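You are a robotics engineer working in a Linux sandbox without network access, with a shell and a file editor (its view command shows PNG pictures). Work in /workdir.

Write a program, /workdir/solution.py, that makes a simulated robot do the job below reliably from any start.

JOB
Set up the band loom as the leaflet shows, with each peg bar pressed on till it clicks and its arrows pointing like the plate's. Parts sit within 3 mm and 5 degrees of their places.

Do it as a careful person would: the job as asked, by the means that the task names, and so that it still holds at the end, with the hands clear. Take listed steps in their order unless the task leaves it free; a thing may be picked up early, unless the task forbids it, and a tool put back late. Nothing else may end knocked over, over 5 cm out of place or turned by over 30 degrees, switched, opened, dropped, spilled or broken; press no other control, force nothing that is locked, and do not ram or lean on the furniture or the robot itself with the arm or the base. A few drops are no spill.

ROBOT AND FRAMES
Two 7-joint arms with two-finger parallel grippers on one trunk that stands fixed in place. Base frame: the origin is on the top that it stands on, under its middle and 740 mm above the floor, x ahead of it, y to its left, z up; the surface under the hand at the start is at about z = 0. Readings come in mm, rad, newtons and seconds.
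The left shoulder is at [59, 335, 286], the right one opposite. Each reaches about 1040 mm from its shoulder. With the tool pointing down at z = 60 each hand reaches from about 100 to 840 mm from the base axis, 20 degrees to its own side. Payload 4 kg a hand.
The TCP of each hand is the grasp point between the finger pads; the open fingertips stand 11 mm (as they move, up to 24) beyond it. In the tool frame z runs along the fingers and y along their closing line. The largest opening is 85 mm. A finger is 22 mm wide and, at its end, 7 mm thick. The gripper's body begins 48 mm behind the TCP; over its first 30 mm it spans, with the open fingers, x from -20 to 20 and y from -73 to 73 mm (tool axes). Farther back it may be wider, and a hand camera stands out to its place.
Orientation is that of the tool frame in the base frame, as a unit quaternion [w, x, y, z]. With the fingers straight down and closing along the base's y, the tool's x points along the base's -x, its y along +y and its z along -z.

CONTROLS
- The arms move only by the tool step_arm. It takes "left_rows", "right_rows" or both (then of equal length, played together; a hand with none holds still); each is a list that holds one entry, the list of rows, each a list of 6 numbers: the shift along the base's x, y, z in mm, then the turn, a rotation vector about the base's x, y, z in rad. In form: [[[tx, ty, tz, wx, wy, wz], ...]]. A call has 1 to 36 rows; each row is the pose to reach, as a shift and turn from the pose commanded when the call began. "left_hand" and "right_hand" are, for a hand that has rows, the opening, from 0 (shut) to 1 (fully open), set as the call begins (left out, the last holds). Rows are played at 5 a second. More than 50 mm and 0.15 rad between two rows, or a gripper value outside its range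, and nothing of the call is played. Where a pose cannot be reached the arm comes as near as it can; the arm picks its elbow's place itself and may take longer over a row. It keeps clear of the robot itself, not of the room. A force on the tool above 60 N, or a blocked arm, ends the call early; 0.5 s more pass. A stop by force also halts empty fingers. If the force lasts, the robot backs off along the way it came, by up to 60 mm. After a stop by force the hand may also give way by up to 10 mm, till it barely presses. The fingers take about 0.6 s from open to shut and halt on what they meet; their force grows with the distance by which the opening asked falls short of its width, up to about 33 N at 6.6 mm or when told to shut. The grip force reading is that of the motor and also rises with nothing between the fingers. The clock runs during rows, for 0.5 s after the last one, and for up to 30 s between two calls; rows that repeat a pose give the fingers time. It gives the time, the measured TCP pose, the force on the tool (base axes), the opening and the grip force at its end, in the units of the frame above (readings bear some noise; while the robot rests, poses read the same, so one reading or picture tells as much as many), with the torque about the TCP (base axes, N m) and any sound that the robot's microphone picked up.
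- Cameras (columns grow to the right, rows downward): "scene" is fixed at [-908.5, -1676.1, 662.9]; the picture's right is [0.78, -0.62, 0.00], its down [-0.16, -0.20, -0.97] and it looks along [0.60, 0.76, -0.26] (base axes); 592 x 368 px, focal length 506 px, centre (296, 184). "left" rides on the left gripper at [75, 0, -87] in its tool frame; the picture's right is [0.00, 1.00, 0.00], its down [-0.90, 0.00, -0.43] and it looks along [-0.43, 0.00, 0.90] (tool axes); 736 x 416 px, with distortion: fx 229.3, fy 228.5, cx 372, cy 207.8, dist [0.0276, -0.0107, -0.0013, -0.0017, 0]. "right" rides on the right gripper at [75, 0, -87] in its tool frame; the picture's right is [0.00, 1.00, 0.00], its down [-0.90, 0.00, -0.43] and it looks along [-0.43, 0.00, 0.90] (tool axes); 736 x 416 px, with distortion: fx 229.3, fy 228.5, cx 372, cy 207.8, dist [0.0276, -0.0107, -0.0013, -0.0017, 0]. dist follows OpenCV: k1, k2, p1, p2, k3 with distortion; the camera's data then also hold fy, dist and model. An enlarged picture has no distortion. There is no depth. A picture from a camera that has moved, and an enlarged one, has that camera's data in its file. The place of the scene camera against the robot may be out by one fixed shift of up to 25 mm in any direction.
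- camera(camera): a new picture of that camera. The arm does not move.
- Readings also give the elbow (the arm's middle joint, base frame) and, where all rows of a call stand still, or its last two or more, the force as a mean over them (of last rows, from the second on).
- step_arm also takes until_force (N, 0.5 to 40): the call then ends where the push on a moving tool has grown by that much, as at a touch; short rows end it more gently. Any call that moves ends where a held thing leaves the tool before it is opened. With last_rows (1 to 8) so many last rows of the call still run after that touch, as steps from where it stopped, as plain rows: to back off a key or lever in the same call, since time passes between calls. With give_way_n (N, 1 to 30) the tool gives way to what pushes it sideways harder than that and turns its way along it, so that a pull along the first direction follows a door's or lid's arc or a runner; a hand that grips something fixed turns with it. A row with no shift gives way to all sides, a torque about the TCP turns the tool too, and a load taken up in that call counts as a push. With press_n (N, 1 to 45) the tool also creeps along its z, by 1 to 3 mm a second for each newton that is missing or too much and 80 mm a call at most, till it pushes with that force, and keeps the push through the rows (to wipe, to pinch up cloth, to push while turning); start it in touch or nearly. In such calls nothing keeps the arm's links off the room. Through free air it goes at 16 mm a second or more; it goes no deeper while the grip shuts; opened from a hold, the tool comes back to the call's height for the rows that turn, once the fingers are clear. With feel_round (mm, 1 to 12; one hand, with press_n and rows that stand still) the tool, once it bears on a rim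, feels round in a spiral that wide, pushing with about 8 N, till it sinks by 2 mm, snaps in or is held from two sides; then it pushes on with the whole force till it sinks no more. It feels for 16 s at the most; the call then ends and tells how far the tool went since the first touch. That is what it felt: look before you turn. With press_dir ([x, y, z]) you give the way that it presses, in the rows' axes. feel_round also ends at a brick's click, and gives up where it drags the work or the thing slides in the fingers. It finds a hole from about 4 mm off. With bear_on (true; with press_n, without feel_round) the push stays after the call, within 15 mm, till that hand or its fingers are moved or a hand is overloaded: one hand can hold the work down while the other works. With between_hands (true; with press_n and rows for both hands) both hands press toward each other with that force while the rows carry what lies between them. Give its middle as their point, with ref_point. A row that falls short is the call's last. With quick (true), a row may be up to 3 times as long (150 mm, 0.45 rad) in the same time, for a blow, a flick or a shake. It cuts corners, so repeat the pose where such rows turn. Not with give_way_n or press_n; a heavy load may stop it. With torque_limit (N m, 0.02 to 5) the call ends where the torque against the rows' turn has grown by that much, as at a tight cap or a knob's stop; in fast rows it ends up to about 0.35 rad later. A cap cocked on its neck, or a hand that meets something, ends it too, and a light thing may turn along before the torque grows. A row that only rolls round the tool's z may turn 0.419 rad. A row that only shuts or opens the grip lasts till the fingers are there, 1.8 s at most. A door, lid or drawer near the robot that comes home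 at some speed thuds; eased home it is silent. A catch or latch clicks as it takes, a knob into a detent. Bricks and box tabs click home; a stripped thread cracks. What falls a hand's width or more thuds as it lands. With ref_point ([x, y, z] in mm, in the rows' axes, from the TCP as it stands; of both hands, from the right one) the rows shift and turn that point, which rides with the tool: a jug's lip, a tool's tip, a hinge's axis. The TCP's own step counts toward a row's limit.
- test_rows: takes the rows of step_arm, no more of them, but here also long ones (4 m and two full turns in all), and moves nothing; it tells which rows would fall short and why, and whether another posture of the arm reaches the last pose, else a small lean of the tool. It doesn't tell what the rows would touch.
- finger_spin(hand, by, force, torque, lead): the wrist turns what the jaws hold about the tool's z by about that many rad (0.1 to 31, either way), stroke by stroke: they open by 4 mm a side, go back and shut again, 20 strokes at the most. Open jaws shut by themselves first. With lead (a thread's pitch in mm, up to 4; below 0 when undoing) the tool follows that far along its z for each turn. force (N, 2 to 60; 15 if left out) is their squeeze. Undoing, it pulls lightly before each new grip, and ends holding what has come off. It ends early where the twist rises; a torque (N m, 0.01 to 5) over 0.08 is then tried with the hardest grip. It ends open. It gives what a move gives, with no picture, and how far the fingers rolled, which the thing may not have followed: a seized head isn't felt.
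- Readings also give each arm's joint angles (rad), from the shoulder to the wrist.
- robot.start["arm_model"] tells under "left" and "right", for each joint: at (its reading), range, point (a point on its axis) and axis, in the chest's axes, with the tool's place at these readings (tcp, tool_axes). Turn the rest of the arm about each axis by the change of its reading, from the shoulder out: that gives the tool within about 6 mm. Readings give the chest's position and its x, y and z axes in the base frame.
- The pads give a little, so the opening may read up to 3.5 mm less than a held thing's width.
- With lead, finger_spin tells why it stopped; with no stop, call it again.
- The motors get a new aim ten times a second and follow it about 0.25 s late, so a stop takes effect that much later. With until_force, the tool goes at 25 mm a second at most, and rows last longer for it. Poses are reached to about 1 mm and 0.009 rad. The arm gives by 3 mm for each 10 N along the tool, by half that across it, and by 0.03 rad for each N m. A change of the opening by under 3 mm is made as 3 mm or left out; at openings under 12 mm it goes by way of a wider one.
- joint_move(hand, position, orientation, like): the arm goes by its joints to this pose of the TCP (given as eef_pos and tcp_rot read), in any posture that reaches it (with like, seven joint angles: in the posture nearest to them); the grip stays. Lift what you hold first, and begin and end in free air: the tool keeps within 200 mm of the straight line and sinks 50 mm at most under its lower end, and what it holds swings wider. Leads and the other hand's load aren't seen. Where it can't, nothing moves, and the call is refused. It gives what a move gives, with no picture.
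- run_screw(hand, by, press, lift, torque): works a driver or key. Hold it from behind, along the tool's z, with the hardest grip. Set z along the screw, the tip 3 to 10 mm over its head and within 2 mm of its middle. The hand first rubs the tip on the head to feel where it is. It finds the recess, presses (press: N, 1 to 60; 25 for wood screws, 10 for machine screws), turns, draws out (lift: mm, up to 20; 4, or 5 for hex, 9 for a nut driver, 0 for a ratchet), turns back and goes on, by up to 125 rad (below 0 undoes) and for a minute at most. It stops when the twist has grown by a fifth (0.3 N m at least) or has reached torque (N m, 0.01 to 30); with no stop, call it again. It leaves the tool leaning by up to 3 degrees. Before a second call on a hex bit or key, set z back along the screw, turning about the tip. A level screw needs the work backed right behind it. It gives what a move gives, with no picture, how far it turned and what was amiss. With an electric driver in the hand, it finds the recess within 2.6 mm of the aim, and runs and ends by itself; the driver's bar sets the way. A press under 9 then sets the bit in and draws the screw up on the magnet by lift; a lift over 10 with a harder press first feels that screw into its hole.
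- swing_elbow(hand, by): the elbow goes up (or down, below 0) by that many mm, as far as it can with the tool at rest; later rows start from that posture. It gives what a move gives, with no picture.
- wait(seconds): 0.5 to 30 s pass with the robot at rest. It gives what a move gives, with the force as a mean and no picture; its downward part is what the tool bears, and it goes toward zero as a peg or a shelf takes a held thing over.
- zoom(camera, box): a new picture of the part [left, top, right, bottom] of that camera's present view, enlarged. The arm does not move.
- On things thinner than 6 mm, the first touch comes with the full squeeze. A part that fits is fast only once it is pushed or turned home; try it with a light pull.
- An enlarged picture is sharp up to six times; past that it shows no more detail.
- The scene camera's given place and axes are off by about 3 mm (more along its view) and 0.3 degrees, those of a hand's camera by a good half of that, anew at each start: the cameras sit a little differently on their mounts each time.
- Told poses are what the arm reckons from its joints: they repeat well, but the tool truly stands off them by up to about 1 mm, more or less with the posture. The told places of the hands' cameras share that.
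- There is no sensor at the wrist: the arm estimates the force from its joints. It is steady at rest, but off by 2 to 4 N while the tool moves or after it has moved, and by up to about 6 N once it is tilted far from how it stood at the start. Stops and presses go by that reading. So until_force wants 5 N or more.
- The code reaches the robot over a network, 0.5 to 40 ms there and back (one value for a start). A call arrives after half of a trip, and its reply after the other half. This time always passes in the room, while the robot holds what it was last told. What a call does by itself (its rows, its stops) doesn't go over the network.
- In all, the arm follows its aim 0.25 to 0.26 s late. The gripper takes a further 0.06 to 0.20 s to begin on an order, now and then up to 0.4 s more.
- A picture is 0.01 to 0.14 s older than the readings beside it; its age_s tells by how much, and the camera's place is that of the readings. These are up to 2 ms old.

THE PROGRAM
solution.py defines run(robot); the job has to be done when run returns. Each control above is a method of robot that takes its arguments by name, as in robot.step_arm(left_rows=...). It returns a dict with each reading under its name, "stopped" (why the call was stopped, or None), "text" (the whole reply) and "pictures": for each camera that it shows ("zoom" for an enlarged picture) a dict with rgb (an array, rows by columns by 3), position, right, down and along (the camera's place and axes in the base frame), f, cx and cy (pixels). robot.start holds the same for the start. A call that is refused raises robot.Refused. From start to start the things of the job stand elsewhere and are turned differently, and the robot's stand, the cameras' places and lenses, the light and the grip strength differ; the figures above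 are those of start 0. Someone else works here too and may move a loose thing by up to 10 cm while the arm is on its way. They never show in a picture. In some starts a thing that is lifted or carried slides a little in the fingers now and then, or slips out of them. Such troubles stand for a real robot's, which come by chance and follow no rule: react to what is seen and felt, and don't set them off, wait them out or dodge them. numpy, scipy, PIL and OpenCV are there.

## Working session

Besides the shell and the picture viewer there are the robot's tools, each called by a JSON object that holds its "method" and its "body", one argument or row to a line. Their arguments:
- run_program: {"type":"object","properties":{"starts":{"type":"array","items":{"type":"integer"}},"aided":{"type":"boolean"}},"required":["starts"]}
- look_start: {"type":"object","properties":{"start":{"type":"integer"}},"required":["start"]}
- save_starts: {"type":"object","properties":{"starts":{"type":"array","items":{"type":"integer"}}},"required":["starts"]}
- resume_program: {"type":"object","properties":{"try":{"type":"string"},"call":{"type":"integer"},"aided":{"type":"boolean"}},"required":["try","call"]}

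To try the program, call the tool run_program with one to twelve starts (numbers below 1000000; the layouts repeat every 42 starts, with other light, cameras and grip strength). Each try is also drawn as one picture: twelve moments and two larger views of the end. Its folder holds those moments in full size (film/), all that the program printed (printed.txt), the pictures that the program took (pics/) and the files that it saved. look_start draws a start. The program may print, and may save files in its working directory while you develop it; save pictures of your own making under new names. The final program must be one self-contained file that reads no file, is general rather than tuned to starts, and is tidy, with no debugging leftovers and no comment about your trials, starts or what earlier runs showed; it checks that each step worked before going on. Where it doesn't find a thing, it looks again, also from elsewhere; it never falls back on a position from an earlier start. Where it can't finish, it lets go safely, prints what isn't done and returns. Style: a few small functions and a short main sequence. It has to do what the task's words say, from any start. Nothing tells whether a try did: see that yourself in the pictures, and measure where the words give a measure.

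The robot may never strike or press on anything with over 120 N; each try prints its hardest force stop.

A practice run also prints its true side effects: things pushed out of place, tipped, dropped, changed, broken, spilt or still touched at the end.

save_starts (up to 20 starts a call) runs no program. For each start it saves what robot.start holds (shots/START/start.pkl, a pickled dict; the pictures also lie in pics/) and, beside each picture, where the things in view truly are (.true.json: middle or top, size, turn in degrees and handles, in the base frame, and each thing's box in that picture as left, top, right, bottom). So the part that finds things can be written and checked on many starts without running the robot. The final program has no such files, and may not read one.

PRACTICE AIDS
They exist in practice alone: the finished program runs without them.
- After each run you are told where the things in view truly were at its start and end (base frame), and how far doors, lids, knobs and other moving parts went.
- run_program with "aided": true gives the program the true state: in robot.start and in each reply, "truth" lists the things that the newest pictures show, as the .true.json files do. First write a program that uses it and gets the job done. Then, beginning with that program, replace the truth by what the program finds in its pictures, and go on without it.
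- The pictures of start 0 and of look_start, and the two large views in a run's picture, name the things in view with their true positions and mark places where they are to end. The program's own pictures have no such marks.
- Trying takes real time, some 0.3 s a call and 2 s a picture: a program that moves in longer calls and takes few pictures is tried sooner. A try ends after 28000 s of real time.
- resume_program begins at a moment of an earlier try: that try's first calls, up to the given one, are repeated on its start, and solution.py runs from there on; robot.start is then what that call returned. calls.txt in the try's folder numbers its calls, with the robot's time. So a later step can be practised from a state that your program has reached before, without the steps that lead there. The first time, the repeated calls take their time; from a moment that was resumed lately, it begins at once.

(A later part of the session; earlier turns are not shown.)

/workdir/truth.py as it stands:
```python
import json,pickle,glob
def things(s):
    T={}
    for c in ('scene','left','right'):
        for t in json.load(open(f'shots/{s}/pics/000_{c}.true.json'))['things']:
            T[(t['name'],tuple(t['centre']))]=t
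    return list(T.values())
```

View /workdir/v/a.png

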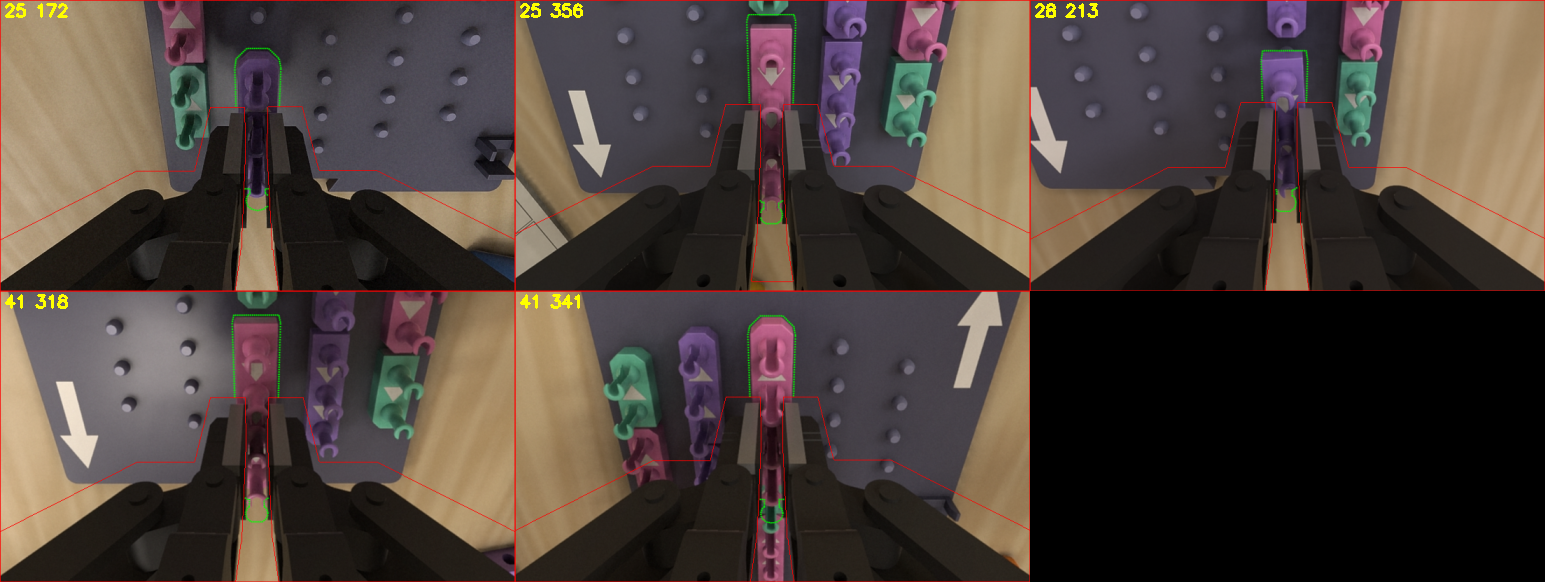

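{"method": "run_program", "body": {
  "starts": [34,40,42,43,45,46,47,50,51,57,62,63],
  "aided": true
}}

```text
start 34: the program ran to its end; ended at 870 s after 596 calls; force stops 0; side effects: none; picture: runs/025_start34/film.png
truly, at the start (base frame, mm): loom plate middle [325.0, -100.0, 11.0], turned -90.0 degrees; band cup middle [342.0, 99.0, 13.0], turned 29.0 degrees; band cup middle [389.0, -286.0, 13.0], turned 50.0 degrees; band hook middle [160.0, -4.0, 7.0], turned 46.0 degrees; short peg bar middle [447.0, -391.0, 8.0], turned 30.0 degrees; long peg bar middle [89.0, -121.0, 8.0], turned 31.0 degrees; short peg bar middle [145.0, -457.0, 8.0], turned 22.0 degrees; medium peg bar middle [347.0, -417.0, 8.0], turned -80.0 degrees; medium peg bar middle [192.0, -278.0, 8.0], turned 161.0 degrees; medium peg bar middle [274.0, 262.0, 8.0], turned -94.0 degrees; long peg bar middle [271.0, -432.0, 8.0], turned 73.0 degrees; short peg bar middle [567.0, -418.0, 8.0], turned -28.0 degrees; long peg bar middle [207.0, 176.0, 8.0], turned 177.0 degrees; medium peg bar middle [420.0, 209.0, 8.0], turned -63.0 degrees; long peg bar middle [360.0, 228.0, 8.0], turned 89.0 degrees; short peg bar middle [417.0, 111.0, 8.0], turned -55.0 degrees
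truly, at the end (base frame, mm): loom plate middle [322.0, -96.0, 11.0], turned -90.0 degrees; band cup middle [335.0, 45.0, 13.0], turned 90.0 degrees; band cup middle [335.0, -238.0, 13.0], turned -90.0 degrees; band hook middle [241.0, -72.0, 19.0], turned -90.0 degrees; short peg bar middle [399.0, -156.0, 22.0], turned -90.0 degrees; long peg bar middle [399.0, -96.0, 22.0], turned -90.0 degrees; short peg bar middle [335.0, -96.0, 22.0], turned -90.0 degrees; medium peg bar middle [303.0, -156.0, 22.0], turned -90.0 degrees; medium peg bar middle [367.0, -36.0, 22.0], turned -90.0 degrees; medium peg bar middle [367.0, -156.0, 22.0], turned -90.0 degrees; long peg bar middle [271.0, -96.0, 22.0], turned -90.0 degrees; short peg bar middle [271.0, -36.0, 22.0], turned -90.0 degrees; long peg bar middle [335.0, -36.0, 22.0], turned -90.0 degrees; medium peg bar middle [303.0, -96.0, 22.0], turned -90.0 degrees; medium peg bar middle [367.0, -96.0, 22.0], turned -90.0 degrees; medium peg bar middle [303.0, -36.0, 22.0], turned -90.0 degrees
The loom is set up.

start 40: the program ran to its end; ended at 934 s after 636 calls; force stops 0; side effects: none; picture: runs/025_start40/film.png
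truly, at the start (base frame, mm): loom plate middle [334.0, 64.0, 11.0], turned -55.0 degrees; band cup middle [435.0, 280.0, 13.0], turned -102.0 degrees; band cup middle [451.0, -188.0, 13.0], turned -171.0 degrees; band hook middle [131.0, 10.0, 7.0], turned 86.0 degrees; short peg bar middle [76.0, -42.0, 8.0], turned 94.0 degrees; long peg bar middle [577.0, -161.0, 8.0], turned 36.0 degrees; short peg bar middle [262.0, -302.0, 8.0], turned 156.0 degrees; medium peg bar middle [377.0, -139.0, 8.0], turned -90.0 degrees; medium peg bar middle [124.0, -114.0, 8.0], turned 108.0 degrees; medium peg bar middle [352.0, 577.0, 8.0], turned 162.0 degrees; long peg bar middle [159.0, -257.0, 8.0], turned -35.0 degrees; short peg bar middle [211.0, -137.0, 8.0], turned -41.0 degrees; long peg bar middle [497.0, 505.0, 8.0], turned -172.0 degrees; medium peg bar middle [135.0, 339.0, 8.0], turned 87.0 degrees; medium peg bar middle [332.0, 493.0, 8.0], turned 89.0 degrees; medium peg bar middle [240.0, 374.0, 8.0], turned 116.0 degrees
truly, at the end (base frame, mm): loom plate middle [329.0, 65.0, 11.0], turned -56.0 degrees; band cup middle [260.0, 190.0, 13.0], turned 124.0 degrees; band cup middle [420.0, -45.0, 13.0], turned -56.0 degrees; band hook middle [249.0, 41.0, 19.0], turned -56.0 degrees; short peg bar middle [254.0, 86.0, 22.0], turned -55.0 degrees; long peg bar middle [393.0, 109.0, 22.0], turned -56.0 degrees; short peg bar middle [340.0, 73.0, 22.0], turned -56.0 degrees; medium peg bar middle [333.0, 140.0, 22.0], turned -56.0 degrees; medium peg bar middle [367.0, 91.0, 22.0], turned -56.0 degrees; medium peg bar middle [347.0, 5.0, 22.0], turned -56.0 degrees; long peg bar middle [287.0, 37.0, 22.0], turned -56.0 degrees; short peg bar middle [427.0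, 59.0, 22.0], turned -56.0 degrees; long peg bar middle [374.0, 23.0, 22.0], turned -55.0 degrees; medium peg bar middle [280.0, 104.0, 22.0], turned -56.0 degrees; medium peg bar middle [314.0, 55.0, 22.0], turned -56.0 degrees; medium peg bar middle [400.0, 41.0, 22.0], turned -56.0 degrees
Setback: the part has slid in the fingers
Setback: the part is not where it was
The loom is set up.

start 42: the program ran to its end; ended at 923 s after 608 calls; force stops 0; side effects: none; picture: runs/025_start42/film.png
truly, at the start (base frame, mm): loom plate middle [344.0, -35.0, 11.0], turned -99.0 degrees; band cup middle [208.0, -369.0, 13.0], turned -110.0 degrees; band hook middle [162.0, -101.0, 7.0], turned 50.0 degrees; short peg bar middle [591.0, -290.0, 8.0], turned -10.0 degrees; long peg bar middle [424.0, -303.0, 8.0], turned -92.0 degrees; short peg bar middle [291.0, -341.0, 8.0], turned -112.0 degrees; medium peg bar middle [163.0, -224.0, 8.0], turned -148.0 degrees; medium peg bar middle [363.0, -276.0, 8.0], turned -116.0 degrees; long peg bar middle [236.0, -241.0, 8.0], turned -99.0 degrees; short peg bar middle [484.0, -333.0, 8.0], turned -79.0 degrees; long peg bar middle [518.0, 372.0, 8.0], turned -104.0 degrees; medium peg bar middle [305.0, 355.0, 8.0], turned 77.0 degrees; medium peg bar middle [415.0, 373.0, 8.0], turned -77.0 degrees; short peg bar middle [418.0, 272.0, 8.0], turned 92.0 degrees; long peg bar middle [304.0, 276.0, 8.0], turned 165.0 degrees; short peg bar middle [228.0, 177.0, 8.0], turned -124.0 degrees
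truly, at the end (base frame, mm): loom plate middle [341.0, -33.0, 11.0], turned -99.0 degrees; band cup middle [376.0, 106.0, 13.0], turned 81.0 degrees; band cup middle [331.0, -175.0, 13.0], turned -99.0 degrees; band hook middle [265.0, 4.0, 19.0], turned -99.0 degrees; short peg bar middle [281.0, -84.0, 22.0], turned -99.0 degrees; long peg bar middle [363.0, 24.0, 22.0], turned -99.0 degrees; short peg bar middle [408.0, -104.0, 22.0], turned -99.0 degrees; medium peg bar middle [386.0, -40.0, 22.0], turned -99.0 degrees; medium peg bar middle [395.0, 19.0, 22.0], turned -99.0 degrees; medium peg bar middle [313.0, -89.0, 22.0], turned -99.0 degrees; long peg bar middle [417.0, -45.0, 22.0], turned -99.0 degrees; short peg bar middle [300.0, 35.0, 22.0], turned -99.0 degrees; long peg bar middle [291.0, -25.0, 22.0], turned -99.0 degrees; medium peg bar middle [376.0, -99.0, 22.0], turned -99.0 degrees; medium peg bar middle [332.0, 30.0, 22.0], turned -99.0 degrees; medium peg bar middle [322.0, -30.0, 22.0], turned -99.0 degrees
Setback: the part is not where it was
The loom is set up.

start 43: the program ran to its end; ended at 870 s after 598 calls; force stops 0; side effects: none; picture: runs/025_start43/film.png
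truly, at the start (base frame, mm): loom plate middle [396.0, 132.0, 11.0], turned -88.0 degrees; band cup middle [372.0, 508.0, 13.0], turned 58.0 degrees; band cup middle [566.0, -148.0, 13.0], turned 79.0 degrees; band hook middle [120.0, 220.0, 7.0], turned 140.0 degrees; short peg bar middle [269.0, -53.0, 8.0], turned 155.0 degrees; long peg bar middle [350.0, -58.0, 8.0], turned 70.0 degrees; short peg bar middle [118.0, -16.0, 8.0], turned -120.0 degrees; medium peg bar middle [245.0, -238.0, 8.0], turned 132.0 degrees; medium peg bar middle [331.0, -205.0, 8.0], turned -141.0 degrees; medium peg bar middle [285.0, 399.0, 8.0], turned 77.0 degrees; long peg bar middle [257.0, -128.0, 8.0], turned 72.0 degrees; short peg bar middle [469.0, -41.0, 8.0], turned -119.0 degrees; long peg bar middle [133.0, 76.0, 8.0], turned 138.0 degrees; medium peg bar middle [190.0, 521.0, 8.0], turned -1.0 degrees; medium peg bar middle [387.0, 387.0, 8.0], turned 107.0 degrees; short peg bar middle [194.0, 340.0, 8.0], turned -89.0 degrees
truly, at the end (base frame, mm): loom plate middle [391.0, 132.0, 11.0], turned -88.0 degrees; band cup middle [399.0, 275.0, 13.0], turned 92.0 degrees; band cup middle [407.0, -10.0, 13.0], turned -88.0 degrees; band hook middle [309.0, 157.0, 19.0], turned -88.0 degrees; short peg bar middle [469.0, 74.0, 22.0], turned -89.0 degrees; long peg bar middle [402.0, 192.0, 22.0], turned -89.0 degrees; short peg bar middle [341.0, 71.0, 22.0], turned -89.0 degrees; medium peg bar middle [370.0, 192.0, 22.0], turned -89.0 degrees; medium peg bar middle [437.0, 73.0, 22.0], turned -88.0 degrees; medium peg bar middle [436.0, 133.0, 22.0], turned -89.0 degrees; long peg bar middle [340.0, 131.0, 22.0], turned -89.0 degrees; short peg bar middle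 [466.0, 194.0, 22.0], turned -89.0 degrees; long peg bar middle [405.0, 73.0, 22.0], turned -88.0 degrees; medium peg bar middle [373.0, 72.0, 22.0], turned -89.0 degrees; medium peg bar middle [372.0, 132.0, 22.0], turned -89.0 degrees; medium peg bar middle [434.0, 193.0, 22.0], turned -88.0 degrees
The loom is set up.

start 45: the program ran to its end; ended at 964 s after 656 calls; force stops 0; side effects: none; picture: runs/025_start45/film.png
truly, at the start (base frame, mm): loom plate middle [359.0, -121.0, 11.0], turned -91.0 degrees; band cup middle [423.0, 63.0, 13.0], turned -70.0 degrees; band cup middle [569.0, -391.0, 13.0], turned -23.0 degrees; band hook middle [240.0, 108.0, 7.0], turned 175.0 degrees; short peg bar middle [300.0, -383.0, 8.0], turned 85.0 degrees; long peg bar middle [295.0, -286.0, 8.0], turned -6.0 degrees; short peg bar middle [218.0, -130.0, 8.0], turned -89.0 degrees; medium peg bar middle [366.0, -350.0, 8.0], turned -139.0 degrees; medium peg bar middle [265.0, -484.0, 8.0], turned 59.0 degrees; medium peg bar middle [54.0, 217.0, 8.0], turned 123.0 degrees; long peg bar middle [102.0, -178.0, 8.0], turned 67.0 degrees; short peg bar middle [201.0, -291.0, 8.0], turned 4.0 degrees; long peg bar middle [375.0, 342.0, 8.0], turned -121.0 degrees; medium peg bar middle [288.0, 290.0, 8.0], turned 1.0 degrees; medium peg bar middle [124.0, -75.0, 8.0], turned 21.0 degrees; medium peg bar middle [161.0, -5.0, 8.0], turned 25.0 degrees
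truly, at the end (base frame, mm): loom plate middle [323.0, -116.0, 11.0], turned -91.0 degrees; band cup middle [338.0, 26.0, 13.0], turned 88.0 degrees; band cup middle [334.0, -259.0, 13.0], turned -91.0 degrees; band hook middle [243.0, -90.0, 19.0], turned -91.0 degrees; short peg bar middle [336.0, -116.0, 22.0], turned -91.0 degrees; long peg bar middle [400.0, -117.0, 22.0], turned -91.0 degrees; short peg bar middle [400.0, -57.0, 22.0], turned -91.0 degrees; medium peg bar middle [367.0, -177.0, 22.0], turned -90.0 degrees; medium peg bar middle [304.0, -116.0, 22.0], turned -90.0 degrees; medium peg bar middle [303.0, -176.0, 22.0], turned -90.0 degrees; long peg bar middle [336.0, -56.0, 22.0], turned -90.0 degrees; short peg bar middle [399.0, -177.0, 22.0], turned -91.0 degrees; long peg bar middle [272.0, -115.0, 22.0], turned -91.0 degrees; medium peg bar middle [304.0, -56.0, 22.0], turned -91.0 degrees; medium peg bar middle [368.0, -117.0, 22.0], turned -91.0 degrees; medium peg bar middle [368.0, -57.0, 22.0], turned -90.0 degrees
Setback: the plate is not where it was
Setback: stopped in row 19 (left hand): the held thing left the tool
Setback: the part has slipped out
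The loom is set up.

start 46: the program ran to its end; ended at 1098 s after 743 calls; force stops 0; side effects: none; picture: runs/025_start46/film.png
truly, at the start (base frame, mm): loom plate middle [388.0, 63.0, 11.0], turned -89.0 degrees; band cup middle [330.0, 266.0, 13.0], turned 51.0 degrees; band cup middle [429.0, -331.0, 13.0], turned 142.0 degrees; band hook middle [188.0, 344.0, 7.0], turned -132.0 degrees; short peg bar middle [292.0, -322.0, 8.0], turned -29.0 degrees; long peg bar middle [152.0, -172.0, 8.0], turned 164.0 degrees; short peg bar middle [92.0, 2.0, 8.0], turned 19.0 degrees; medium peg bar middle [349.0, -129.0, 8.0], turned 77.0 degrees; medium peg bar middle [275.0, -112.0, 8.0], turned -12.0 degrees; medium peg bar middle [427.0, 326.0, 8.0], turned 90.0 degrees; long peg bar middle [268.0, -258.0, 8.0], turned -164.0 degrees; short peg bar middle [439.0, -261.0, 8.0], turned 169.0 degrees; long peg bar middle [219.0, 32.0, 8.0], turned -174.0 degrees; medium peg bar middle [330.0, 371.0, 8.0], turned -150.0 degrees; medium peg bar middle [597.0, 296.0, 8.0], turned -171.0 degrees; medium peg bar middle [340.0, 496.0, 8.0], turned 146.0 degrees
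truly, at the end (base frame, mm): loom plate middle [384.0, 66.0, 11.0], turned -90.0 degrees; band cup middle [395.0, 208.0, 13.0], turned 91.0 degrees; band cup middle [398.0, -77.0, 13.0], turned -90.0 degrees; band hook middle [303.0, 90.0, 19.0], turned -89.0 degrees; short peg bar middle [333.0, 5.0, 22.0], turned -90.0 degrees; long peg bar middle [397.0, 6.0, 22.0], turned -90.0 degrees; short peg bar middle [332.0, 125.0, 22.0], turned -89.0 degrees; medium peg bar middle [428.0, 126.0, 22.0], turned -90.0 degrees; medium peg bar middle [429.0, 66.0, 22.0], turned -90.0 degrees; medium peg bar middle [429.0, 6.0, 22.0], turned -90.0 degrees; long peg bar middle [333.0, 65.0, 22.0], turned -90.0 degrees; short peg bar middle [461.0, 6.0, 22.0], turned -90.0 degrees; long peg bar middle [461.0, 66.0, 22.0], turned -90.0 degrees; medium peg bar middle [365.0, 66.0, 22.0], turned -90.0 degrees; medium peg bar middle [364.0, 126.0, 22.0], turned -90.0 degrees; medium peg bar middle [365.0, 6.0, 22.0], turned -90.0 degrees
Setback: stopped in row 4 (right hand): the held thing left the tool
Setback: stopped in row 14 (left hand): the held thing left the tool
Setback: stopped in row 5 (left hand): the held thing left the tool
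Setback: the grip missed
Setback: stopped in row 3 (left hand): the held thing left the tool
The loom is set up.

start 47: the program ran to its end; ended at 919 s after 625 calls; force stops 0; side effects: none; picture: runs/025_start47/film.png
truly, at the start (base frame, mm): loom plate middle [375.0, 0.0, 11.0], turned -90.0 degrees; band cup middle [558.0, 356.0, 13.0], turned 94.0 degrees; band cup middle [331.0, -264.0, 13.0], turned -165.0 degrees; band hook middle [211.0, -194.0, 7.0], turned 94.0 degrees; short peg bar middle [216.0, -42.0, 8.0], turned -59.0 degrees; long peg bar middle [498.0, -284.0, 8.0], turned 49.0 degrees; short peg bar middle [327.0, -350.0, 8.0], turned 177.0 degrees; medium peg bar middle [402.0, -197.0, 8.0], turned 172.0 degrees; medium peg bar middle [176.0, -390.0, 8.0], turned 172.0 degrees; medium peg bar middle [585.0, 273.0, 8.0], turned 111.0 degrees; long peg bar middle [446.0, -398.0, 8.0], turned -6.0 degrees; short peg bar middle [259.0, -346.0, 8.0], turned 138.0 degrees; long peg bar middle [386.0, 226.0, 8.0], turned 164.0 degrees; medium peg bar middle [142.0, -15.0, 8.0], turned -45.0 degrees; medium peg bar middle [334.0, 430.0, 8.0], turned -39.0 degrees; medium peg bar middle [430.0, 295.0, 8.0], turned 134.0 degrees
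truly, at the end (base frame, mm): loom plate middle [369.0, -2.0, 11.0], turned -90.0 degrees; band cup middle [383.0, 139.0, 13.0], turned 90.0 degrees; band cup middle [382.0, -143.0, 13.0], turned -90.0 degrees; band hook middle [289.0, 24.0, 19.0], turned -90.0 degrees; short peg bar middle [446.0, 58.0, 22.0], turned -90.0 degrees; long peg bar middle [382.0, -62.0, 22.0], turned -90.0 degrees; short peg bar middle [446.0, -62.0, 22.0], turned -90.0 degrees; medium peg bar middle [414.0, 58.0, 22.0], turned -90.0 degrees; medium peg bar middle [350.0, -62.0, 22.0], turned -90.0 degrees; medium peg bar middle [350.0, -2.0, 22.0], turned -90.0 degrees; long peg bar middle [318.0, -2.0, 22.0], turned -90.0 degrees; short peg bar middle [382.0, -2.0, 22.0], turned -90.0 degrees; long peg bar middle [446.0, -2.0, 22.0], turned -91.0 degrees; medium peg bar middle [350.0, 58.0, 22.0], turned -90.0 degrees; medium peg bar middle [414.0, -62.0, 22.0], turned -90.0 degrees; medium peg bar middle [414.0, -2.0, 22.0], turned -90.0 degrees
The loom is set up.

start 50: the program ran to its end; ended at 867 s after 598 calls; force stops 0; side effects: none; picture: runs/025_start50/film.png
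truly, at the start (base frame, mm): loom plate middle [325.0, 100.0, 11.0], turned -90.0 degrees; band cup middle [322.0, 424.0, 13.0], turned -85.0 degrees; band cup middle [272.0, -105.0, 13.0], turned -6.0 degrees; band hook middle [137.0, 22.0, 7.0], turned 54.0 degrees; short peg bar middle [448.0, -87.0, 8.0], turned -103.0 degrees; long peg bar middle [260.0, -195.0, 8.0], turned -116.0 degrees; short peg bar middle [432.0, -204.0, 8.0], turned -37.0 degrees; medium peg bar middle [194.0, -102.0, 8.0], turned -65.0 degrees; medium peg bar middle [372.0, -152.0, 8.0], turned 90.0 degrees; medium peg bar middle [198.0, 338.0, 8.0], turned 34.0 degrees; long peg bar middle [79.0, -200.0, 8.0], turned -137.0 degrees; short peg bar middle [358.0, -80.0, 8.0], turned 120.0 degrees; long peg bar middle [485.0, 451.0, 8.0], turned -158.0 degrees; medium peg bar middle [96.0, 227.0, 8.0], turned -152.0 degrees; medium peg bar middle [331.0, 571.0, 8.0], turned 105.0 degrees; medium peg bar middle [400.0, 273.0, 8.0], turned 54.0 degrees
truly, at the end (base frame, mm): loom plate middle [319.0, 101.0, 11.0], turned -90.0 degrees; band cup middle [333.0, 243.0, 13.0], turned 90.0 degrees; band cup middle [332.0, -40.0, 13.0], turned -90.0 degrees; band hook middle [239.0, 126.0, 19.0], turned -90.0 degrees; short peg bar middle [396.0, 41.0, 22.0], turned -90.0 degrees; long peg bar middle [396.0, 101.0, 22.0], turned -90.0 degrees; short peg bar middle [269.0, 161.0, 22.0], turned -90.0 degrees; medium peg bar middle [364.0, 101.0, 22.0], turned -90.0 degrees; medium peg bar middle [364.0, 41.0, 22.0], turned -90.0 degrees; medium peg bar middle [301.0, 161.0, 22.0], turned -90.0 degrees; long peg bar middle [332.0, 41.0, 22.0], turned -90.0 degrees; short peg bar middle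 [397.0, 161.0, 22.0], turned -90.0 degrees; long peg bar middle [333.0, 161.0, 22.0], turned -91.0 degrees; medium peg bar middle [300.0, 101.0, 22.0], turned -90.0 degrees; medium peg bar middle [300.0, 41.0, 22.0], turned -90.0 degrees; medium peg bar middle [365.0, 161.0, 22.0], turned -90.0 degrees
The loom is set up.

start 51: the program ran to its end; ended at 850 s after 605 calls; force stops 0; side effects: none; picture: runs/025_start51/film.png
truly, at the start (base frame, mm): loom plate middle [375.0, 50.0, 11.0], turned -90.0 degrees; band cup middle [342.0, 367.0, 13.0], turned 175.0 degrees; band cup middle [524.0, -204.0, 13.0], turned -173.0 degrees; band hook middle [220.0, 65.0, 7.0], turned -91.0 degrees; short peg bar middle [256.0, -243.0, 8.0], turned 68.0 degrees; long peg bar middle [156.0, 6.0, 8.0], turned -83.0 degrees; short peg bar middle [320.0, -219.0, 8.0], turned -8.0 degrees; medium peg bar middle [240.0, -93.0, 8.0], turned 97.0 degrees; medium peg bar middle [333.0, -141.0, 8.0], turned 172.0 degrees; medium peg bar middle [417.0, 397.0, 8.0], turned -58.0 degrees; long peg bar middle [153.0, -107.0, 8.0], turned -18.0 degrees; short peg bar middle [203.0, -192.0, 8.0], turned -180.0 degrees; long peg bar middle [91.0, 222.0, 8.0], turned 121.0 degrees; medium peg bar middle [560.0, 389.0, 8.0], turned -67.0 degrees; medium peg bar middle [469.0, 221.0, 8.0], turned -13.0 degrees; medium peg bar middle [173.0, 365.0, 8.0], turned 110.0 degrees
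truly, at the end (base frame, mm): loom plate middle [369.0, 51.0, 11.0], turned -90.0 degrees; band cup middle [382.0, 192.0, 13.0], turned 90.0 degrees; band cup middle [382.0, -91.0, 13.0], turned -90.0 degrees; band hook middle [289.0, 76.0, 19.0], turned -90.0 degrees; short peg bar middle [318.0, 111.0, 22.0], turned -90.0 degrees; long peg bar middle [382.0, -9.0, 22.0], turned -90.0 degrees; short peg bar middle [446.0, -9.0, 22.0], turned -90.0 degrees; medium peg bar middle [414.0, -9.0, 22.0], turned -91.0 degrees; medium peg bar middle [414.0, 51.0, 22.0], turned -90.0 degrees; medium peg bar middle [350.0, 111.0, 22.0], turned -90.0 degrees; long peg bar middle [382.0, 111.0, 22.0], turned -90.0 degrees; short peg bar middle [382.0, 51.0, 22.0], turned -90.0 degrees; long peg bar middle [318.0, 51.0, 22.0], turned -90.0 degrees; medium peg bar middle [350.0, -9.0, 22.0], turned -90.0 degrees; medium peg bar middle [414.0, 111.0, 22.0], turned -90.0 degrees; medium peg bar middle [350.0, 51.0, 22.0], turned -90.0 degrees
Setback: the grip missed
The loom is set up.

start 57: the program ran to its end; ended at 966 s after 650 calls; force stops 0; side effects: none; picture: runs/025_start57/film.png
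truly, at the start (base frame, mm): loom plate middle [375.0, 50.0, 11.0], turned -90.0 degrees; band cup middle [479.0, 264.0, 13.0], turned 84.0 degrees; band cup middle [472.0, -146.0, 13.0], turned 76.0 degrees; short peg bar middle [410.0, -296.0, 8.0], turned 47.0 degrees; long peg bar middle [302.0, -322.0, 8.0], turned -172.0 degrees; short peg bar middle [287.0, -132.0, 8.0], turned -106.0 degrees; medium peg bar middle [526.0, -330.0, 8.0], turned 160.0 degrees; medium peg bar middle [338.0, -221.0, 8.0], turned 2.0 degrees; medium peg bar middle [236.0, 112.0, 8.0], turned 106.0 degrees; long peg bar middle [234.0, -107.0, 8.0], turned 99.0 degrees; short peg bar middle [575.0, -260.0, 8.0], turned 125.0 degrees; long peg bar middle [391.0, 214.0, 8.0], turned -165.0 degrees; medium peg bar middle [408.0, 410.0, 8.0], turned -96.0 degrees; medium peg bar middle [289.0, 259.0, 8.0], turned 147.0 degrees; medium peg bar middle [254.0, 401.0, 8.0], turned 170.0 degrees; short peg bar middle [372.0, 325.0, 8.0], turned 159.0 degrees
truly, at the end (base frame, mm): loom plate middle [371.0, 54.0, 11.0], turned -91.0 degrees; band cup middle [388.0, 196.0, 13.0], turned 88.0 degrees; band cup middle [382.0, -89.0, 13.0], turned -91.0 degrees; band hook middle [291.0, 80.0, 19.0], turned -91.0 degrees; short peg bar middle [384.0, 53.0, 22.0], turned -91.0 degrees; long peg bar middle [383.0, -7.0, 22.0], turned -91.0 degrees; short peg bar middle [450.0, 112.0, 22.0], turned -91.0 degrees; medium peg bar middle [351.0, -6.0, 22.0], turned -91.0 degrees; medium peg bar middle [415.0, -7.0, 22.0], turned -91.0 degrees; medium peg bar middle [418.0, 113.0, 22.0], turned -91.0 degrees; long peg bar middle [386.0, 113.0, 22.0], turned -91.0 degrees; short peg bar middle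 [319.0, -5.0, 22.0], turned -91.0 degrees; long peg bar middle [448.0, 52.0, 22.0], turned -91.0 degrees; medium peg bar middle [354.0, 114.0, 22.0], turned -91.0 degrees; medium peg bar middle [416.0, 53.0, 22.0], turned -91.0 degrees; medium peg bar middle [352.0, 54.0, 22.0], turned -91.0 degrees
Setback: the grip missed
Setback: the part does not go in
Setback: the part is not seen in its place
The loom is set up.

start 62: the program ran to its end; ended at 863 s after 599 calls; force stops 0; side effects: none; picture: runs/025_start62/film.png
truly, at the start (base frame, mm): loom plate middle [388.0, -55.0, 11.0], turned -92.0 degrees; band cup middle [409.0, 245.0, 13.0], turned -145.0 degrees; band cup middle [420.0, -294.0, 13.0], turned -54.0 degrees; band hook middle [136.0, -204.0, 7.0], turned -70.0 degrees; short peg bar middle [352.0, -445.0, 8.0], turned 0.0 degrees; long peg bar middle [312.0, -317.0, 8.0], turned 6.0 degrees; short peg bar middle [179.0, -336.0, 8.0], turned -157.0 degrees; medium peg bar middle [270.0, -386.0, 8.0], turned 110.0 degrees; medium peg bar middle [350.0, -381.0, 8.0], turned -40.0 degrees; medium peg bar middle [459.0, 356.0, 8.0], turned 91.0 degrees; long peg bar middle [226.0, -20.0, 8.0], turned 151.0 degrees; short peg bar middle [445.0, -406.0, 8.0], turned -66.0 degrees; long peg bar middle [109.0, -51.0, 8.0], turned -104.0 degrees; medium peg bar middle [301.0, 264.0, 8.0], turned 112.0 degrees; medium peg bar middle [507.0, 264.0, 8.0], turned -63.0 degrees; medium peg bar middle [87.0, 172.0, 8.0], turned 31.0 degrees
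truly, at the end (base frame, mm): loom plate middle [380.0, -59.0, 11.0], turned -92.0 degrees; band cup middle [397.0, 83.0, 13.0], turned 88.0 degrees; band cup middle [389.0, -202.0, 13.0], turned -92.0 degrees; band hook middle [300.0, -32.0, 19.0], turned -92.0 degrees; short peg bar middle [331.0, 2.0, 22.0], turned -92.0 degrees; long peg bar middle [395.0, 0.0, 22.0], turned -91.0 degrees; short peg bar middle [327.0, -118.0, 22.0], turned -91.0 degrees; medium peg bar middle [363.0, 1.0, 22.0], turned -92.0 degrees; medium peg bar middle [427.0, -1.0, 22.0], turned -91.0 degrees; medium peg bar middle [359.0, -119.0, 22.0], turned -91.0 degrees; long peg bar middle [457.0, -62.0, 22.0], turned -91.0 degrees; short peg bar middle [393.0, -60.0, 22.0], turned -92.0 degrees; long peg bar middle [329.0, -58.0, 22.0], turned -92.0 degrees; medium peg bar middle [425.0, -61.0, 22.0], turned -92.0 degrees; medium peg bar middle [423.0, -121.0, 22.0], turned -92.0 degrees; medium peg bar middle [361.0, -59.0, 22.0], turned -92.0 degrees
Setback: the grip missed
The loom is set up.

start 63: the program ran to its end; ended at 869 s after 579 calls; force stops 0; side effects: none; picture: runs/025_start63/film.png
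truly, at the start (base frame, mm): loom plate middle [348.0, -89.0, 11.0], turned 90.0 degrees; band cup middle [649.0, 264.0, 13.0], turned -174.0 degrees; band cup middle [469.0, -424.0, 13.0], turned 35.0 degrees; band hook middle [287.0, 221.0, 7.0], turned -112.0 degrees; short peg bar middle [478.0, -290.0, 8.0], turned 68.0 degrees; long peg bar middle [494.0, -174.0, 8.0], turned 124.0 degrees; short peg bar middle [175.0, -328.0, 8.0], turned -117.0 degrees; medium peg bar middle [367.0, -441.0, 8.0], turned -148.0 degrees; medium peg bar middle [285.0, -267.0, 8.0], turned -67.0 degrees; medium peg bar middle [442.0, 402.0, 8.0], turned 120.0 degrees; long peg bar middle [55.0, -175.0, 8.0], turned -83.0 degrees; short peg bar middle [393.0, -335.0, 8.0], turned -145.0 degrees; long peg bar middle [208.0, -138.0, 8.0], turned 82.0 degrees; medium peg bar middle [182.0, 126.0, 8.0], turned -84.0 degrees; medium peg bar middle [365.0, 161.0, 8.0], turned 59.0 degrees; medium peg bar middle [365.0, 255.0, 8.0], turned -102.0 degrees
truly, at the end (base frame, mm): loom plate middle [345.0, -87.0, 11.0], turned 90.0 degrees; band cup middle [649.0, 264.0, 13.0], turned -174.0 degrees; band cup middle [333.0, 55.0, 13.0], turned 89.0 degrees; band hook middle [425.0, -114.0, 19.0], turned 90.0 degrees; short peg bar middle [268.0, -146.0, 22.0], turned 90.0 degrees; long peg bar middle [332.0, -147.0, 22.0], turned 89.0 degrees; short peg bar middle [397.0, -27.0, 22.0], turned 89.0 degrees; medium peg bar middle [364.0, -87.0, 22.0], turned 90.0 degrees; medium peg bar middle [300.0, -147.0, 22.0], turned 89.0 degrees; medium peg bar middle [365.0, -27.0, 22.0], turned 89.0 degrees; long peg bar middle [396.0, -87.0, 22.0], turned 90.0 degrees; short peg bar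 middle [269.0, -26.0, 22.0], turned 90.0 degrees; long peg bar middle [268.0, -86.0, 22.0], turned 90.0 degrees; medium peg bar middle [301.0, -27.0, 22.0], turned 90.0 degrees; medium peg bar middle [300.0, -87.0, 22.0], turned 89.0 degrees; medium peg bar middle [364.0, -147.0, 22.0], turned 90.0 degrees
Not in place: {'yellow': 1}
```

```bash
cd /workdir; grep '^!!\|^==\|^next_move\|^survey\|^slide' runs/025_start63/log.txt | cut -c1-170 | (head -1; tail -16); for s in 45 46 51 57 62; do echo "--- $s"; grep '^!!\|^==\|^slide' runs/025_start$s/log.txt | sed 's/  */ /g' | cut -c1-150 | grep -B1 'SETBACK\|slide' | grep -v '^--'; done
```

```text
survey (array([348.3 , -90.91,   0.  ,  89.4 ,   0.  ,  -0.  ]), {}, 12, np.float64(495.0), None) cpu5.6
--- 45
== SEAT green left [ 205. -171. 0. -120. 0. 0.] -> [437. -62. 8. -91. 0. -0.] tool [ 205. -171. 28. -120. 0. -180.] cost1.4 filled 0 cpu10
!! SETBACK the plate is not where it was ['make_move', 'make_move', 'seat', 'check']
== FLIP purple left [156. 7. 8. 25. -0. 90.] -> [ 180. -141. 0. -120. 0. -0.] tool [162. -7. 24. -65. 30. 180.] cost3.5 filled 3 cpu15
!! SETBACK stopped in row 19 (left hand): the held thing left the tool ['make_move', 'make_move', 'put_down', 'go_over', 'travel', 'check']
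== FLIP purple right [242. 183. 8. 93. 0. 90.] -> [355. 159. 0. 30. -0. -0.] tool [258. 184. 24. 3. 30. 180.] cost5.1 filled 11 cpu34
!! SETBACK the part has slipped out ['make_move', 'make_move', 'put_down', 'check']
--- 46
== SEAT green right [230. 164. 0. -90. -0. 0.] -> [465. 125. 8. -89. -0. 0.] tool [230. 164. 28. 90. 0. 180.] cost1.4 filled 0 cpu9
!! SETBACK stopped in row 4 (right hand): the held thing left the tool ['make_move', 'make_move', 'seat', 'go_over', 'travel', 'check']
== FLIP purple left [ 337. -127. 8. 77. 0. 90.] -> [ 355. -162. 0. 150. -0. -0.] tool [ 352. -130. 24. -13. 30. 180.] cost4.3 filled 3 cpu16
!! SETBACK stopped in row 14 (left hand): the held thing left the tool ['make_move', 'make_move', 'put_down', 'go_over', 'travel', 'check']
== SEAT pink left [ 205. -111. 0. -90. -0. -0.] -> [399. 4. 8. -89. 0. 0.] tool [ 205. -111. 28. -90. -0. 180.] cost1.3 filled 8 cpu31
!! SETBACK stopped in row 5 (left hand): the held thing left the tool ['make_move', 'make_move', 'seat', 'go_over', 'travel', 'check']
== FLIP purple left [ 337. 359. 8. -151. 0. 90.] -> [ 380. 388. 0. -150. -0. -0.] tool [330. 371. 23. 119. 10. 180.] cost8.0 filled 9 cpu40
!! SETBACK the grip missed ['make_move', 'make_move', 'take', 'clasp', 'check']
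== FLIP green left [ 336. -199. 8. -29. 0. 90.] -> [ 280. -110. 0. -90. -0. -0.] tool [ 328. -213. 27. -119. 20. 180.] cost3.3 filled 14 cpu61
!! SETBACK stopped in row 3 (left hand): the held thing left the tool ['make_move', 'make_move', 'put_down', 'check']
--- 51
== FLIP green left [413. 292. 8. -9. -0. 90.] -> [405. 276. 0. -30. 0. -0.] tool [ 410. 275. 27. -99. 30. -180.] cost3.6 filled 0 cpu10
!! SETBACK the grip missed ['make_move', 'make_move', 'take', 'clasp', 'check']
--- 57
== FLIP green left [ 300. -134. 8. -105. 0. 90.] -> [ 305. -126. 0. -60. 0. -0.] tool [ 284. -129. 27. 165. 30. 180.] cost3.9 filled 0 cpu8
!! SETBACK the grip missed ['make_move', 'make_move', 'take', 'clasp', 'check']
== SEAT green right [380. 275. 0. 0. -0. 0.] -> [451. -10. 8. -90. 0. 0.] tool [ 380. 275. 28. -180. 0. 180.] cost1.7 filled 2 cpu14
!! SETBACK the part does not go in ['make_move', 'make_move', 'seat', 'check']
== SEAT yellow left [480. 269. 0. -97. -0. 0.] -> [383. 199. 0. -90. 0. 0.] tool [480. 269. 31. 83. 0. 180.] cost2.1 filled 17 cpu45
!! SETBACK the part is not seen in its place ['make_move', 'make_move', 'seat']
--- 62
== SEAT purple right [255. 117. 0. -90. -0. -0.] -> [ 428. -120. 8. -92. 0. 0.] tool [ 255. 117. 28. 90. 0. -180.] cost1.5 filled 5 cpu16
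!! SETBACK the grip missed ['make_move', 'make_move', 'take', 'clasp', 'check']
```

View /workdir/runs/025_start63/film.png

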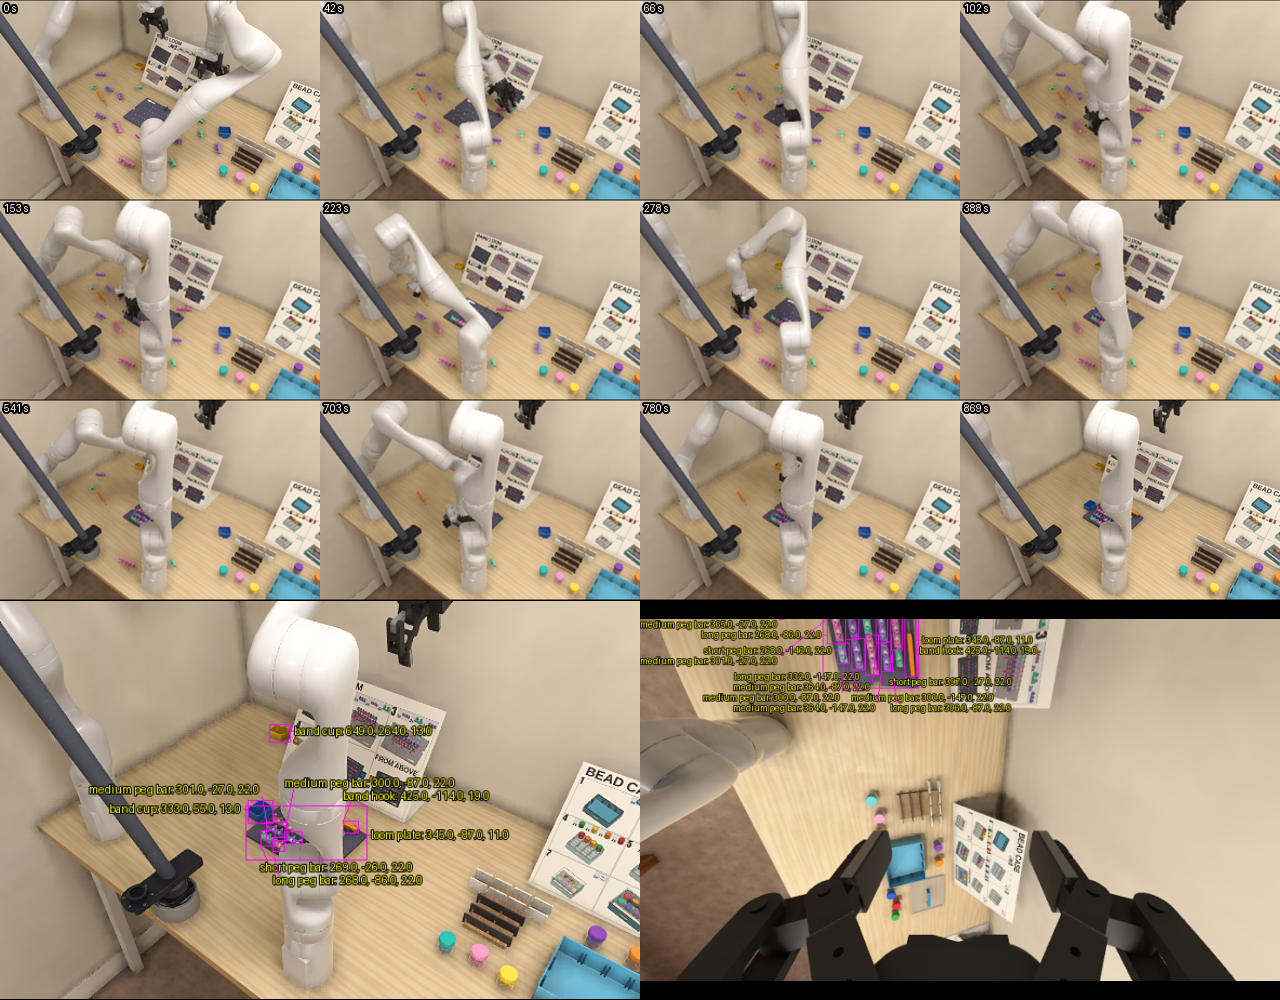

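```bash
cd /workdir; grep '^!!\|^==\|^next_move\|^slide' runs/025_start63/log.txt | cut -c1-170 | tail -12; cat sim.py | head -40; cat src/20_kin.py | sed -n '60,145p'; sed -n '50,98p' src/25_room.py
```

```text
next_move True cpu0.0
== SEAT orange right [ 296.  246.   -0. -113.    0.    0.] -> [ 426. -140.   12.   89.    0.    0.] tool [296. 246.  27.  67.  -0. 180.] cost2.2 filled 15 cpu34
next_move True cpu0.0
== SEAT blue right [ 471. -424.    0. -145.   -0.   -0.] -> [333.  61.   0. -90.   0.   0.] tool [ 471. -424.   31. -145.   -0.  180.] cost1.7 filled 16 cpu34
next_move True cpu2.9
== SHIFT yellow left [625. 263.  22. -77. -90. -98.] -> [395. 131.  22. -47. -90. -98.] tool [618. 262.  25.   6. -13. 180.] cost10.2 filled 17 cpu38
next_move False cpu1.4
next_move False cpu1.2
next_move False cpu1.2
next_move False cpu1.1
next_move False cpu1.2
next_move False cpu1.1
from rp import *
from truth import things
import sys,traceback
COL={v:k for k,v in TN.items() if k not in('blue','yellow')}
def world(s):
    if s<6:
        R=Run('017_start%d'%s);tb=R.table(R.D['tables'][0][0]);return tb
    T=things(s);tb=Table();pl=[t for t in T if 'plate' in t['name']][0]
    tb.plate=tb.plate_at_first=pose(*pl['centre'][:2],yaw=pl['yaw']);cups=sorted([t for t in T if 'cup' in t['name']],key=lambda t:t['centre'][1])
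    for t in T:
        P=pose(*t['centre'][:2],yaw=t['yaw'])
        if 'bar' in t['name']:tb.loose.append(Part(COL[t['name']],P@LYING[0] if t['tilt'] else P))
        if 'hook' in t['name']:tb.loose.append(Part('orange',P@pose(-27,-1)))
    for t,c in zip(cups,('blue','yellow')):tb.loose.append(Part(c,pose(*t['centre'][:2],yaw=t['yaw']+180)@pose(-5)))
    st=pickle.load(open(f'shots/{s}/start.pkl','rb'));shots=[]
    for side in('left','right'):
        p=st['pictures'][side];sh=Shot(p,camera_pose(p),wood_tint(p['rgb'][::-1][100:]));sh.draw(hand_shape(85),sh.camera@inv(NOM),sh.hidden);shots.append(sh)
    back=find_wall(shots,0,tb.plate[0,3]+260);tb.left_wall=np.floor((tb.plate[1,3]+575)/50)*50-5
    if not 640<back<760:back=745
    tb.walls=[block(pose(0,tb.left_wall+500),(3000,500,2000)),block(pose(back+500),(500,3000,2000))]
    tb.leaflets=[b for b in find_leaflets(shots,back) if abs(block_corners(b)[:,1].mean()-tb.plate[1,3])<200][:1]
    tb.found=len(tb.leaflets)
    if not tb.leaflets:tb.leaflets=[block(pose(back-215,tb.plate[1,3],pitch=30)@pose(100,0,135),(100,226,185))]
    tb.clutter=[block(pose(350,tb.plate[1,3]-700),(220,250,55))]
    return tb
class Fake:
    Refused=KeyError
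    def __init__(s):
        s.q={k:parked(k) for k in('left','right')};s.w={'left':85,'right':85};s.t=0;s.jm=0
        s.start=dict(s.reply(),pictures=pickle.load(open('shots/0/start.pkl','rb'))['pictures'])
    def reply(s):
        r={'stopped':None}
        for k,q in s.q.items():
            T=forward(k,q[None])[0][0];x,y,z,w=Rotation.from_matrix(T[:3,:3]).as_quat()
            r.update({k+'_eef_pos':T[:3,3],k+'_tcp_rot':[w,x,y,z],k+'_joint angles':JOINT_SIGN[k]*q,k+'_grip_width':s.w[k]})
        return r
    def step_arm(s,**o):
        k='left' if 'left_rows' in o else 'right';T=forward(k,s.q[k][None])[0][0];rows=o[k+'_rows'][0]
        P=[shifted(twist(np.r_[0,0,0,r[3:]])@shifted(T,-T[:3,3]),T[:3,3]+r[:3]) for r in map(np.array,rows)]
        s.q[k]=predict(k,s.q[k],P+P[-1:])[-1];s.t+=len(rows)/5+.5
    """How far the fingertips stand beyond the TCP."""
    return np.sqrt(57.15 ** 2 - (opening / 2 - 5) ** 2) - 32.2


def hand_balls(opening):
    """Balls (x, y, z, radius with margin) that wrap the hand, in the tool frame."""
    tip, half = fingertip(opening), opening / 2
    finger = [(x, half + 3.5, tip - 3.5, 3.5) for x in (-7.5, 0, 7.5)]
    finger += [(x, half + 6, tip - back, 7.5) for x in (-4, 4) for back in (14, 24, 34)]
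    finger += [(x, y, z, 17) for x in (-5, 5) for y, z in ((half + 16, tip - 54), (half / 2 + 38, -56))]
    finger += [(0, 58, -78, 21), (-47, 8, -84, 18), (-47, 8, -104, 18), (82, 6, -97, 26), (58, 26, -147, 26)]
    body = [(0, 0, -74, 30), (55, 0, -115, 18)] + [(0, 0, -z, 48) for z in (120, 155, 190, 230, 270)]
    return np.array(finger + [(x, -y, z, r) for x, y, z, r in finger] + body + [(0, 0, -HAND, 62)])


def robot_balls(side, q, hand):
    """Centres and radii of the balls round an arm and its hand, for rows of joint angles."""
    T, elbow = forward(side, q)
    wrist = T[:, :3, 3] - HAND * T[:, :3, 2]
    links = [SHOULDER[side] + t * (elbow - SHOULDER[side]) for t in (0.5, 0.67, 0.84, 1)]
    links += [elbow + t * (wrist - elbow) for t in (0.2, 0.4, 0.6, 0.8)]
    centres = np.concatenate([apply(T, hand[:, :3]), np.stack(links, 1)], 1)
    return centres, np.r_[hand[:, 3], 80, 80, 85, 90, 80, 65, 62, 62]


def block(T, half, radius=0.0):
    """An obstacle: a box with these half sizes, grown by a radius."""
    return np.r_[T[:3, :3].ravel(), T[:3, 3] @ T[:3, :3], half, radius]


def box_round(points, T):
    return block(T @ pose(*(points.min(0) + points.max(0)) / 2), np.ptp(points, axis=0) / 2)


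def block_corners(b):
    return (cuboid(*np.outer(b[12:15] + b[15], (-1, 1))) + b[9:12]) @ b[:9].reshape(3, 3).T


def rod(a, b, radius):
    a, b = np.array(a, float), np.array(b, float)
    d = b - a
    T = pose(*(a + b) / 2, yaw=np.degrees(np.arctan2(d[1], d[0])), pitch=-np.degrees(np.arcsin(d[2] / norm(d))))
    return block(T, (norm(d) / 2, 0, 0), radius)


def clearance(centres, radii, blocks):
    """The least distance between each set of balls and the obstacles."""
    B = np.array(blocks, np.float32)
    axes = B[:, :9].reshape(-1, 3, 3).transpose(1, 2, 0).reshape(3, -1)
    local = (centres.astype(np.float32) @ axes).reshape(centres.shape[:2] + (3, len(B)))
    out = np.abs(local - B[:, 9:12].T) - B[:, 12:15].T
    distance = np.sqrt((np.maximum(out, 0) ** 2).sum(2)) + np.minimum(out.max(2), 0) - B[:, 15]
    return (distance.min(2) - radii).min(1)


TRUNK = [rod((0, 0, -40), (0, 0, 15), 64), block(pose(-22, 0, 87), (102, 25, 18), 10),
         rod((0, 0, 100), (-165, 0, 720), 35), rod((-165, 0, 720), (-110, 0, 830), 70)]
TRUNK += [rod((60, y, 0), (60, y, 200), 54) for y in (330, -330)]
TRUNK += [rod((60, y, 230), (60, y, 300), 68) for y in (330, -330)]
TABLE = block(pose(z=-50), (3000, 3000, 49))

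COLUMNS = [prism(arc(60, y, 52), 0, 330) for y in (330, -330)] + [prism(arc(0, 0, 58), 0, 50), cuboid((-125, 85), (-30, 30), (60, 110))]


def part_blocks(colour, T):
    """A part as obstacles: its body, and its pegs, dovetail or shaft."""
    body, *rest = SHAPES[colour]
    if colour in PEGS:
        return [box_round(body, T)] + [block(T @ pose(x, 0, 17), (1.7, 1.7, 6.5), 2.5) for x in peg_places(PEGS[colour])]
    return [box_round(body, T), box_round(rest[0] if rest else cuboid((45, 99), (-2, 8), (4, 9)), T)]


def plate_blocks(T):
    """The plate as obstacles: its slab, and the hook's cradles."""
    cradles = [block(T @ pose(x, HOOK_Y, 11), (half, 12, 11)) for x, half in ((-94, 10), (-18, 3))]
    return [block(T @ pose(z=PLATE_TOP / 2), (124, 95, PLATE_TOP / 2))] + cradles


def load_balls(colour, in_hand):
    """Balls round a part that the hand carries."""
    body = SHAPES[colour][0]
    (back, _, low), (front, half, high) = body.min(0), body.max(0)
    xs = np.linspace(back + 6, 95 if colour == "orange" else front, 6)
    balls = [(x, y, (low + high) / 2, 8) for x in xs for y in {8 - half, half - 8}]
    balls += [(x, 0, 22, 5) for x in xs if colour in PEGS]
    return np.c_[apply(in_hand, np.array(balls)[:, :3]), np.array(balls)[:, 3]]
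    leaflets = []
    for edge in patches(morph(front, cv2.MORPH_CLOSE, 1, 21)):
        slope, x = np.polyfit(edge[:, 1], edge[:, 0], 1)
        left = edge[:, 1].max()
        right = min(edge[:, 1].min(), left - 420)
        y = (left + right) / 2
        if edge[:, 0].mean() < back_wall - 60 and np.ptp(edge[:, 1]) > 100:
            sheet = pose(x + slope * y - CELL / 2, y, yaw=-np.degrees(np.arctan(slope)), pitch=30)
            leaflets.append(block(sheet @ pose(100, 0, 135), (100, (left - right) / 2 + 8, 185)))
    return leaflets


def find_plate(shots):
    """The pose of the plate, or None."""
    views = np.array([from_above(shot)[1] for shot in shots])
    best, most = None, 0.5
    for points in patches((views == PLATE).any(0) & ~(views == WOOD).any(0)):
        (x, y), size, yaw = cv2.minAreaRect(points)
        if np.abs(np.sort(size) - (190, 248)).max() > 30:
            continue
        ends = [pose(x, y, yaw=yaw + turn + 90 * (size[0] < size[1])) for turn in (0, 180)]
        arrow = max(ends, key=lambda T: sum(np.sum(shot.labels[shot.draw(ARROW, T) > shot.hidden] == PAPER) for shot in shots))
        for shot in shots:
            T, agreed = shot.fit(SHAPES["plate"], "plate", arrow)
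            agreed *= np.mean(sample(1 - shot.hidden, shot.project(apply(T, CORNERS["plate"]))[None])) ** 0.5
            if agreed > most:
                best, most = T, agreed
    return best


def find_clutter(shots, known):
    """Obstacles, strip by strip, for whatever stands on the table besides the known obstacles."""
    seen, bare = np.zeros((2,) + GRID.shape[:2], bool)
    for shot in shots:
        rgb, labels = from_above(shot)
        grey = rgb[..., 1].astype(np.uint8)
        near = (labels >= 0) & (norm(GRID - shot.camera[:3, 3], axis=2) < 620) & (GRID[..., 0] > 100)
        seen |= near
        bare |= near & (labels == WOOD) & (grey > 0.75 * cv2.medianBlur(grey, 15))
    away = np.zeros(GRID.shape[:2])
    away[seen & ~bare] = clearance(GRID[seen & ~bare][:, None] + 10 * UP, 0, known)
    index = cv2.connectedComponents((away > 10).astype(np.uint8))[1]
    clutter = np.isin(index, np.flatnonzero(np.bincount(index[away > 28], minlength=1) >= 6))
    strip = np.arange(len(GRID))[:, None] // 6
    blocks = []
    for k in np.unique(strip[clutter.any(1)]):
        for points in patches(morph(clutter & (strip == k), cv2.MORPH_CLOSE, 7, 9)):
            blocks.append(block(pose(*(points.min(0) + points.max(0)) / 2), (*np.ptp(points, axis=0) / 2, 55), 5))
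    return blocks
```

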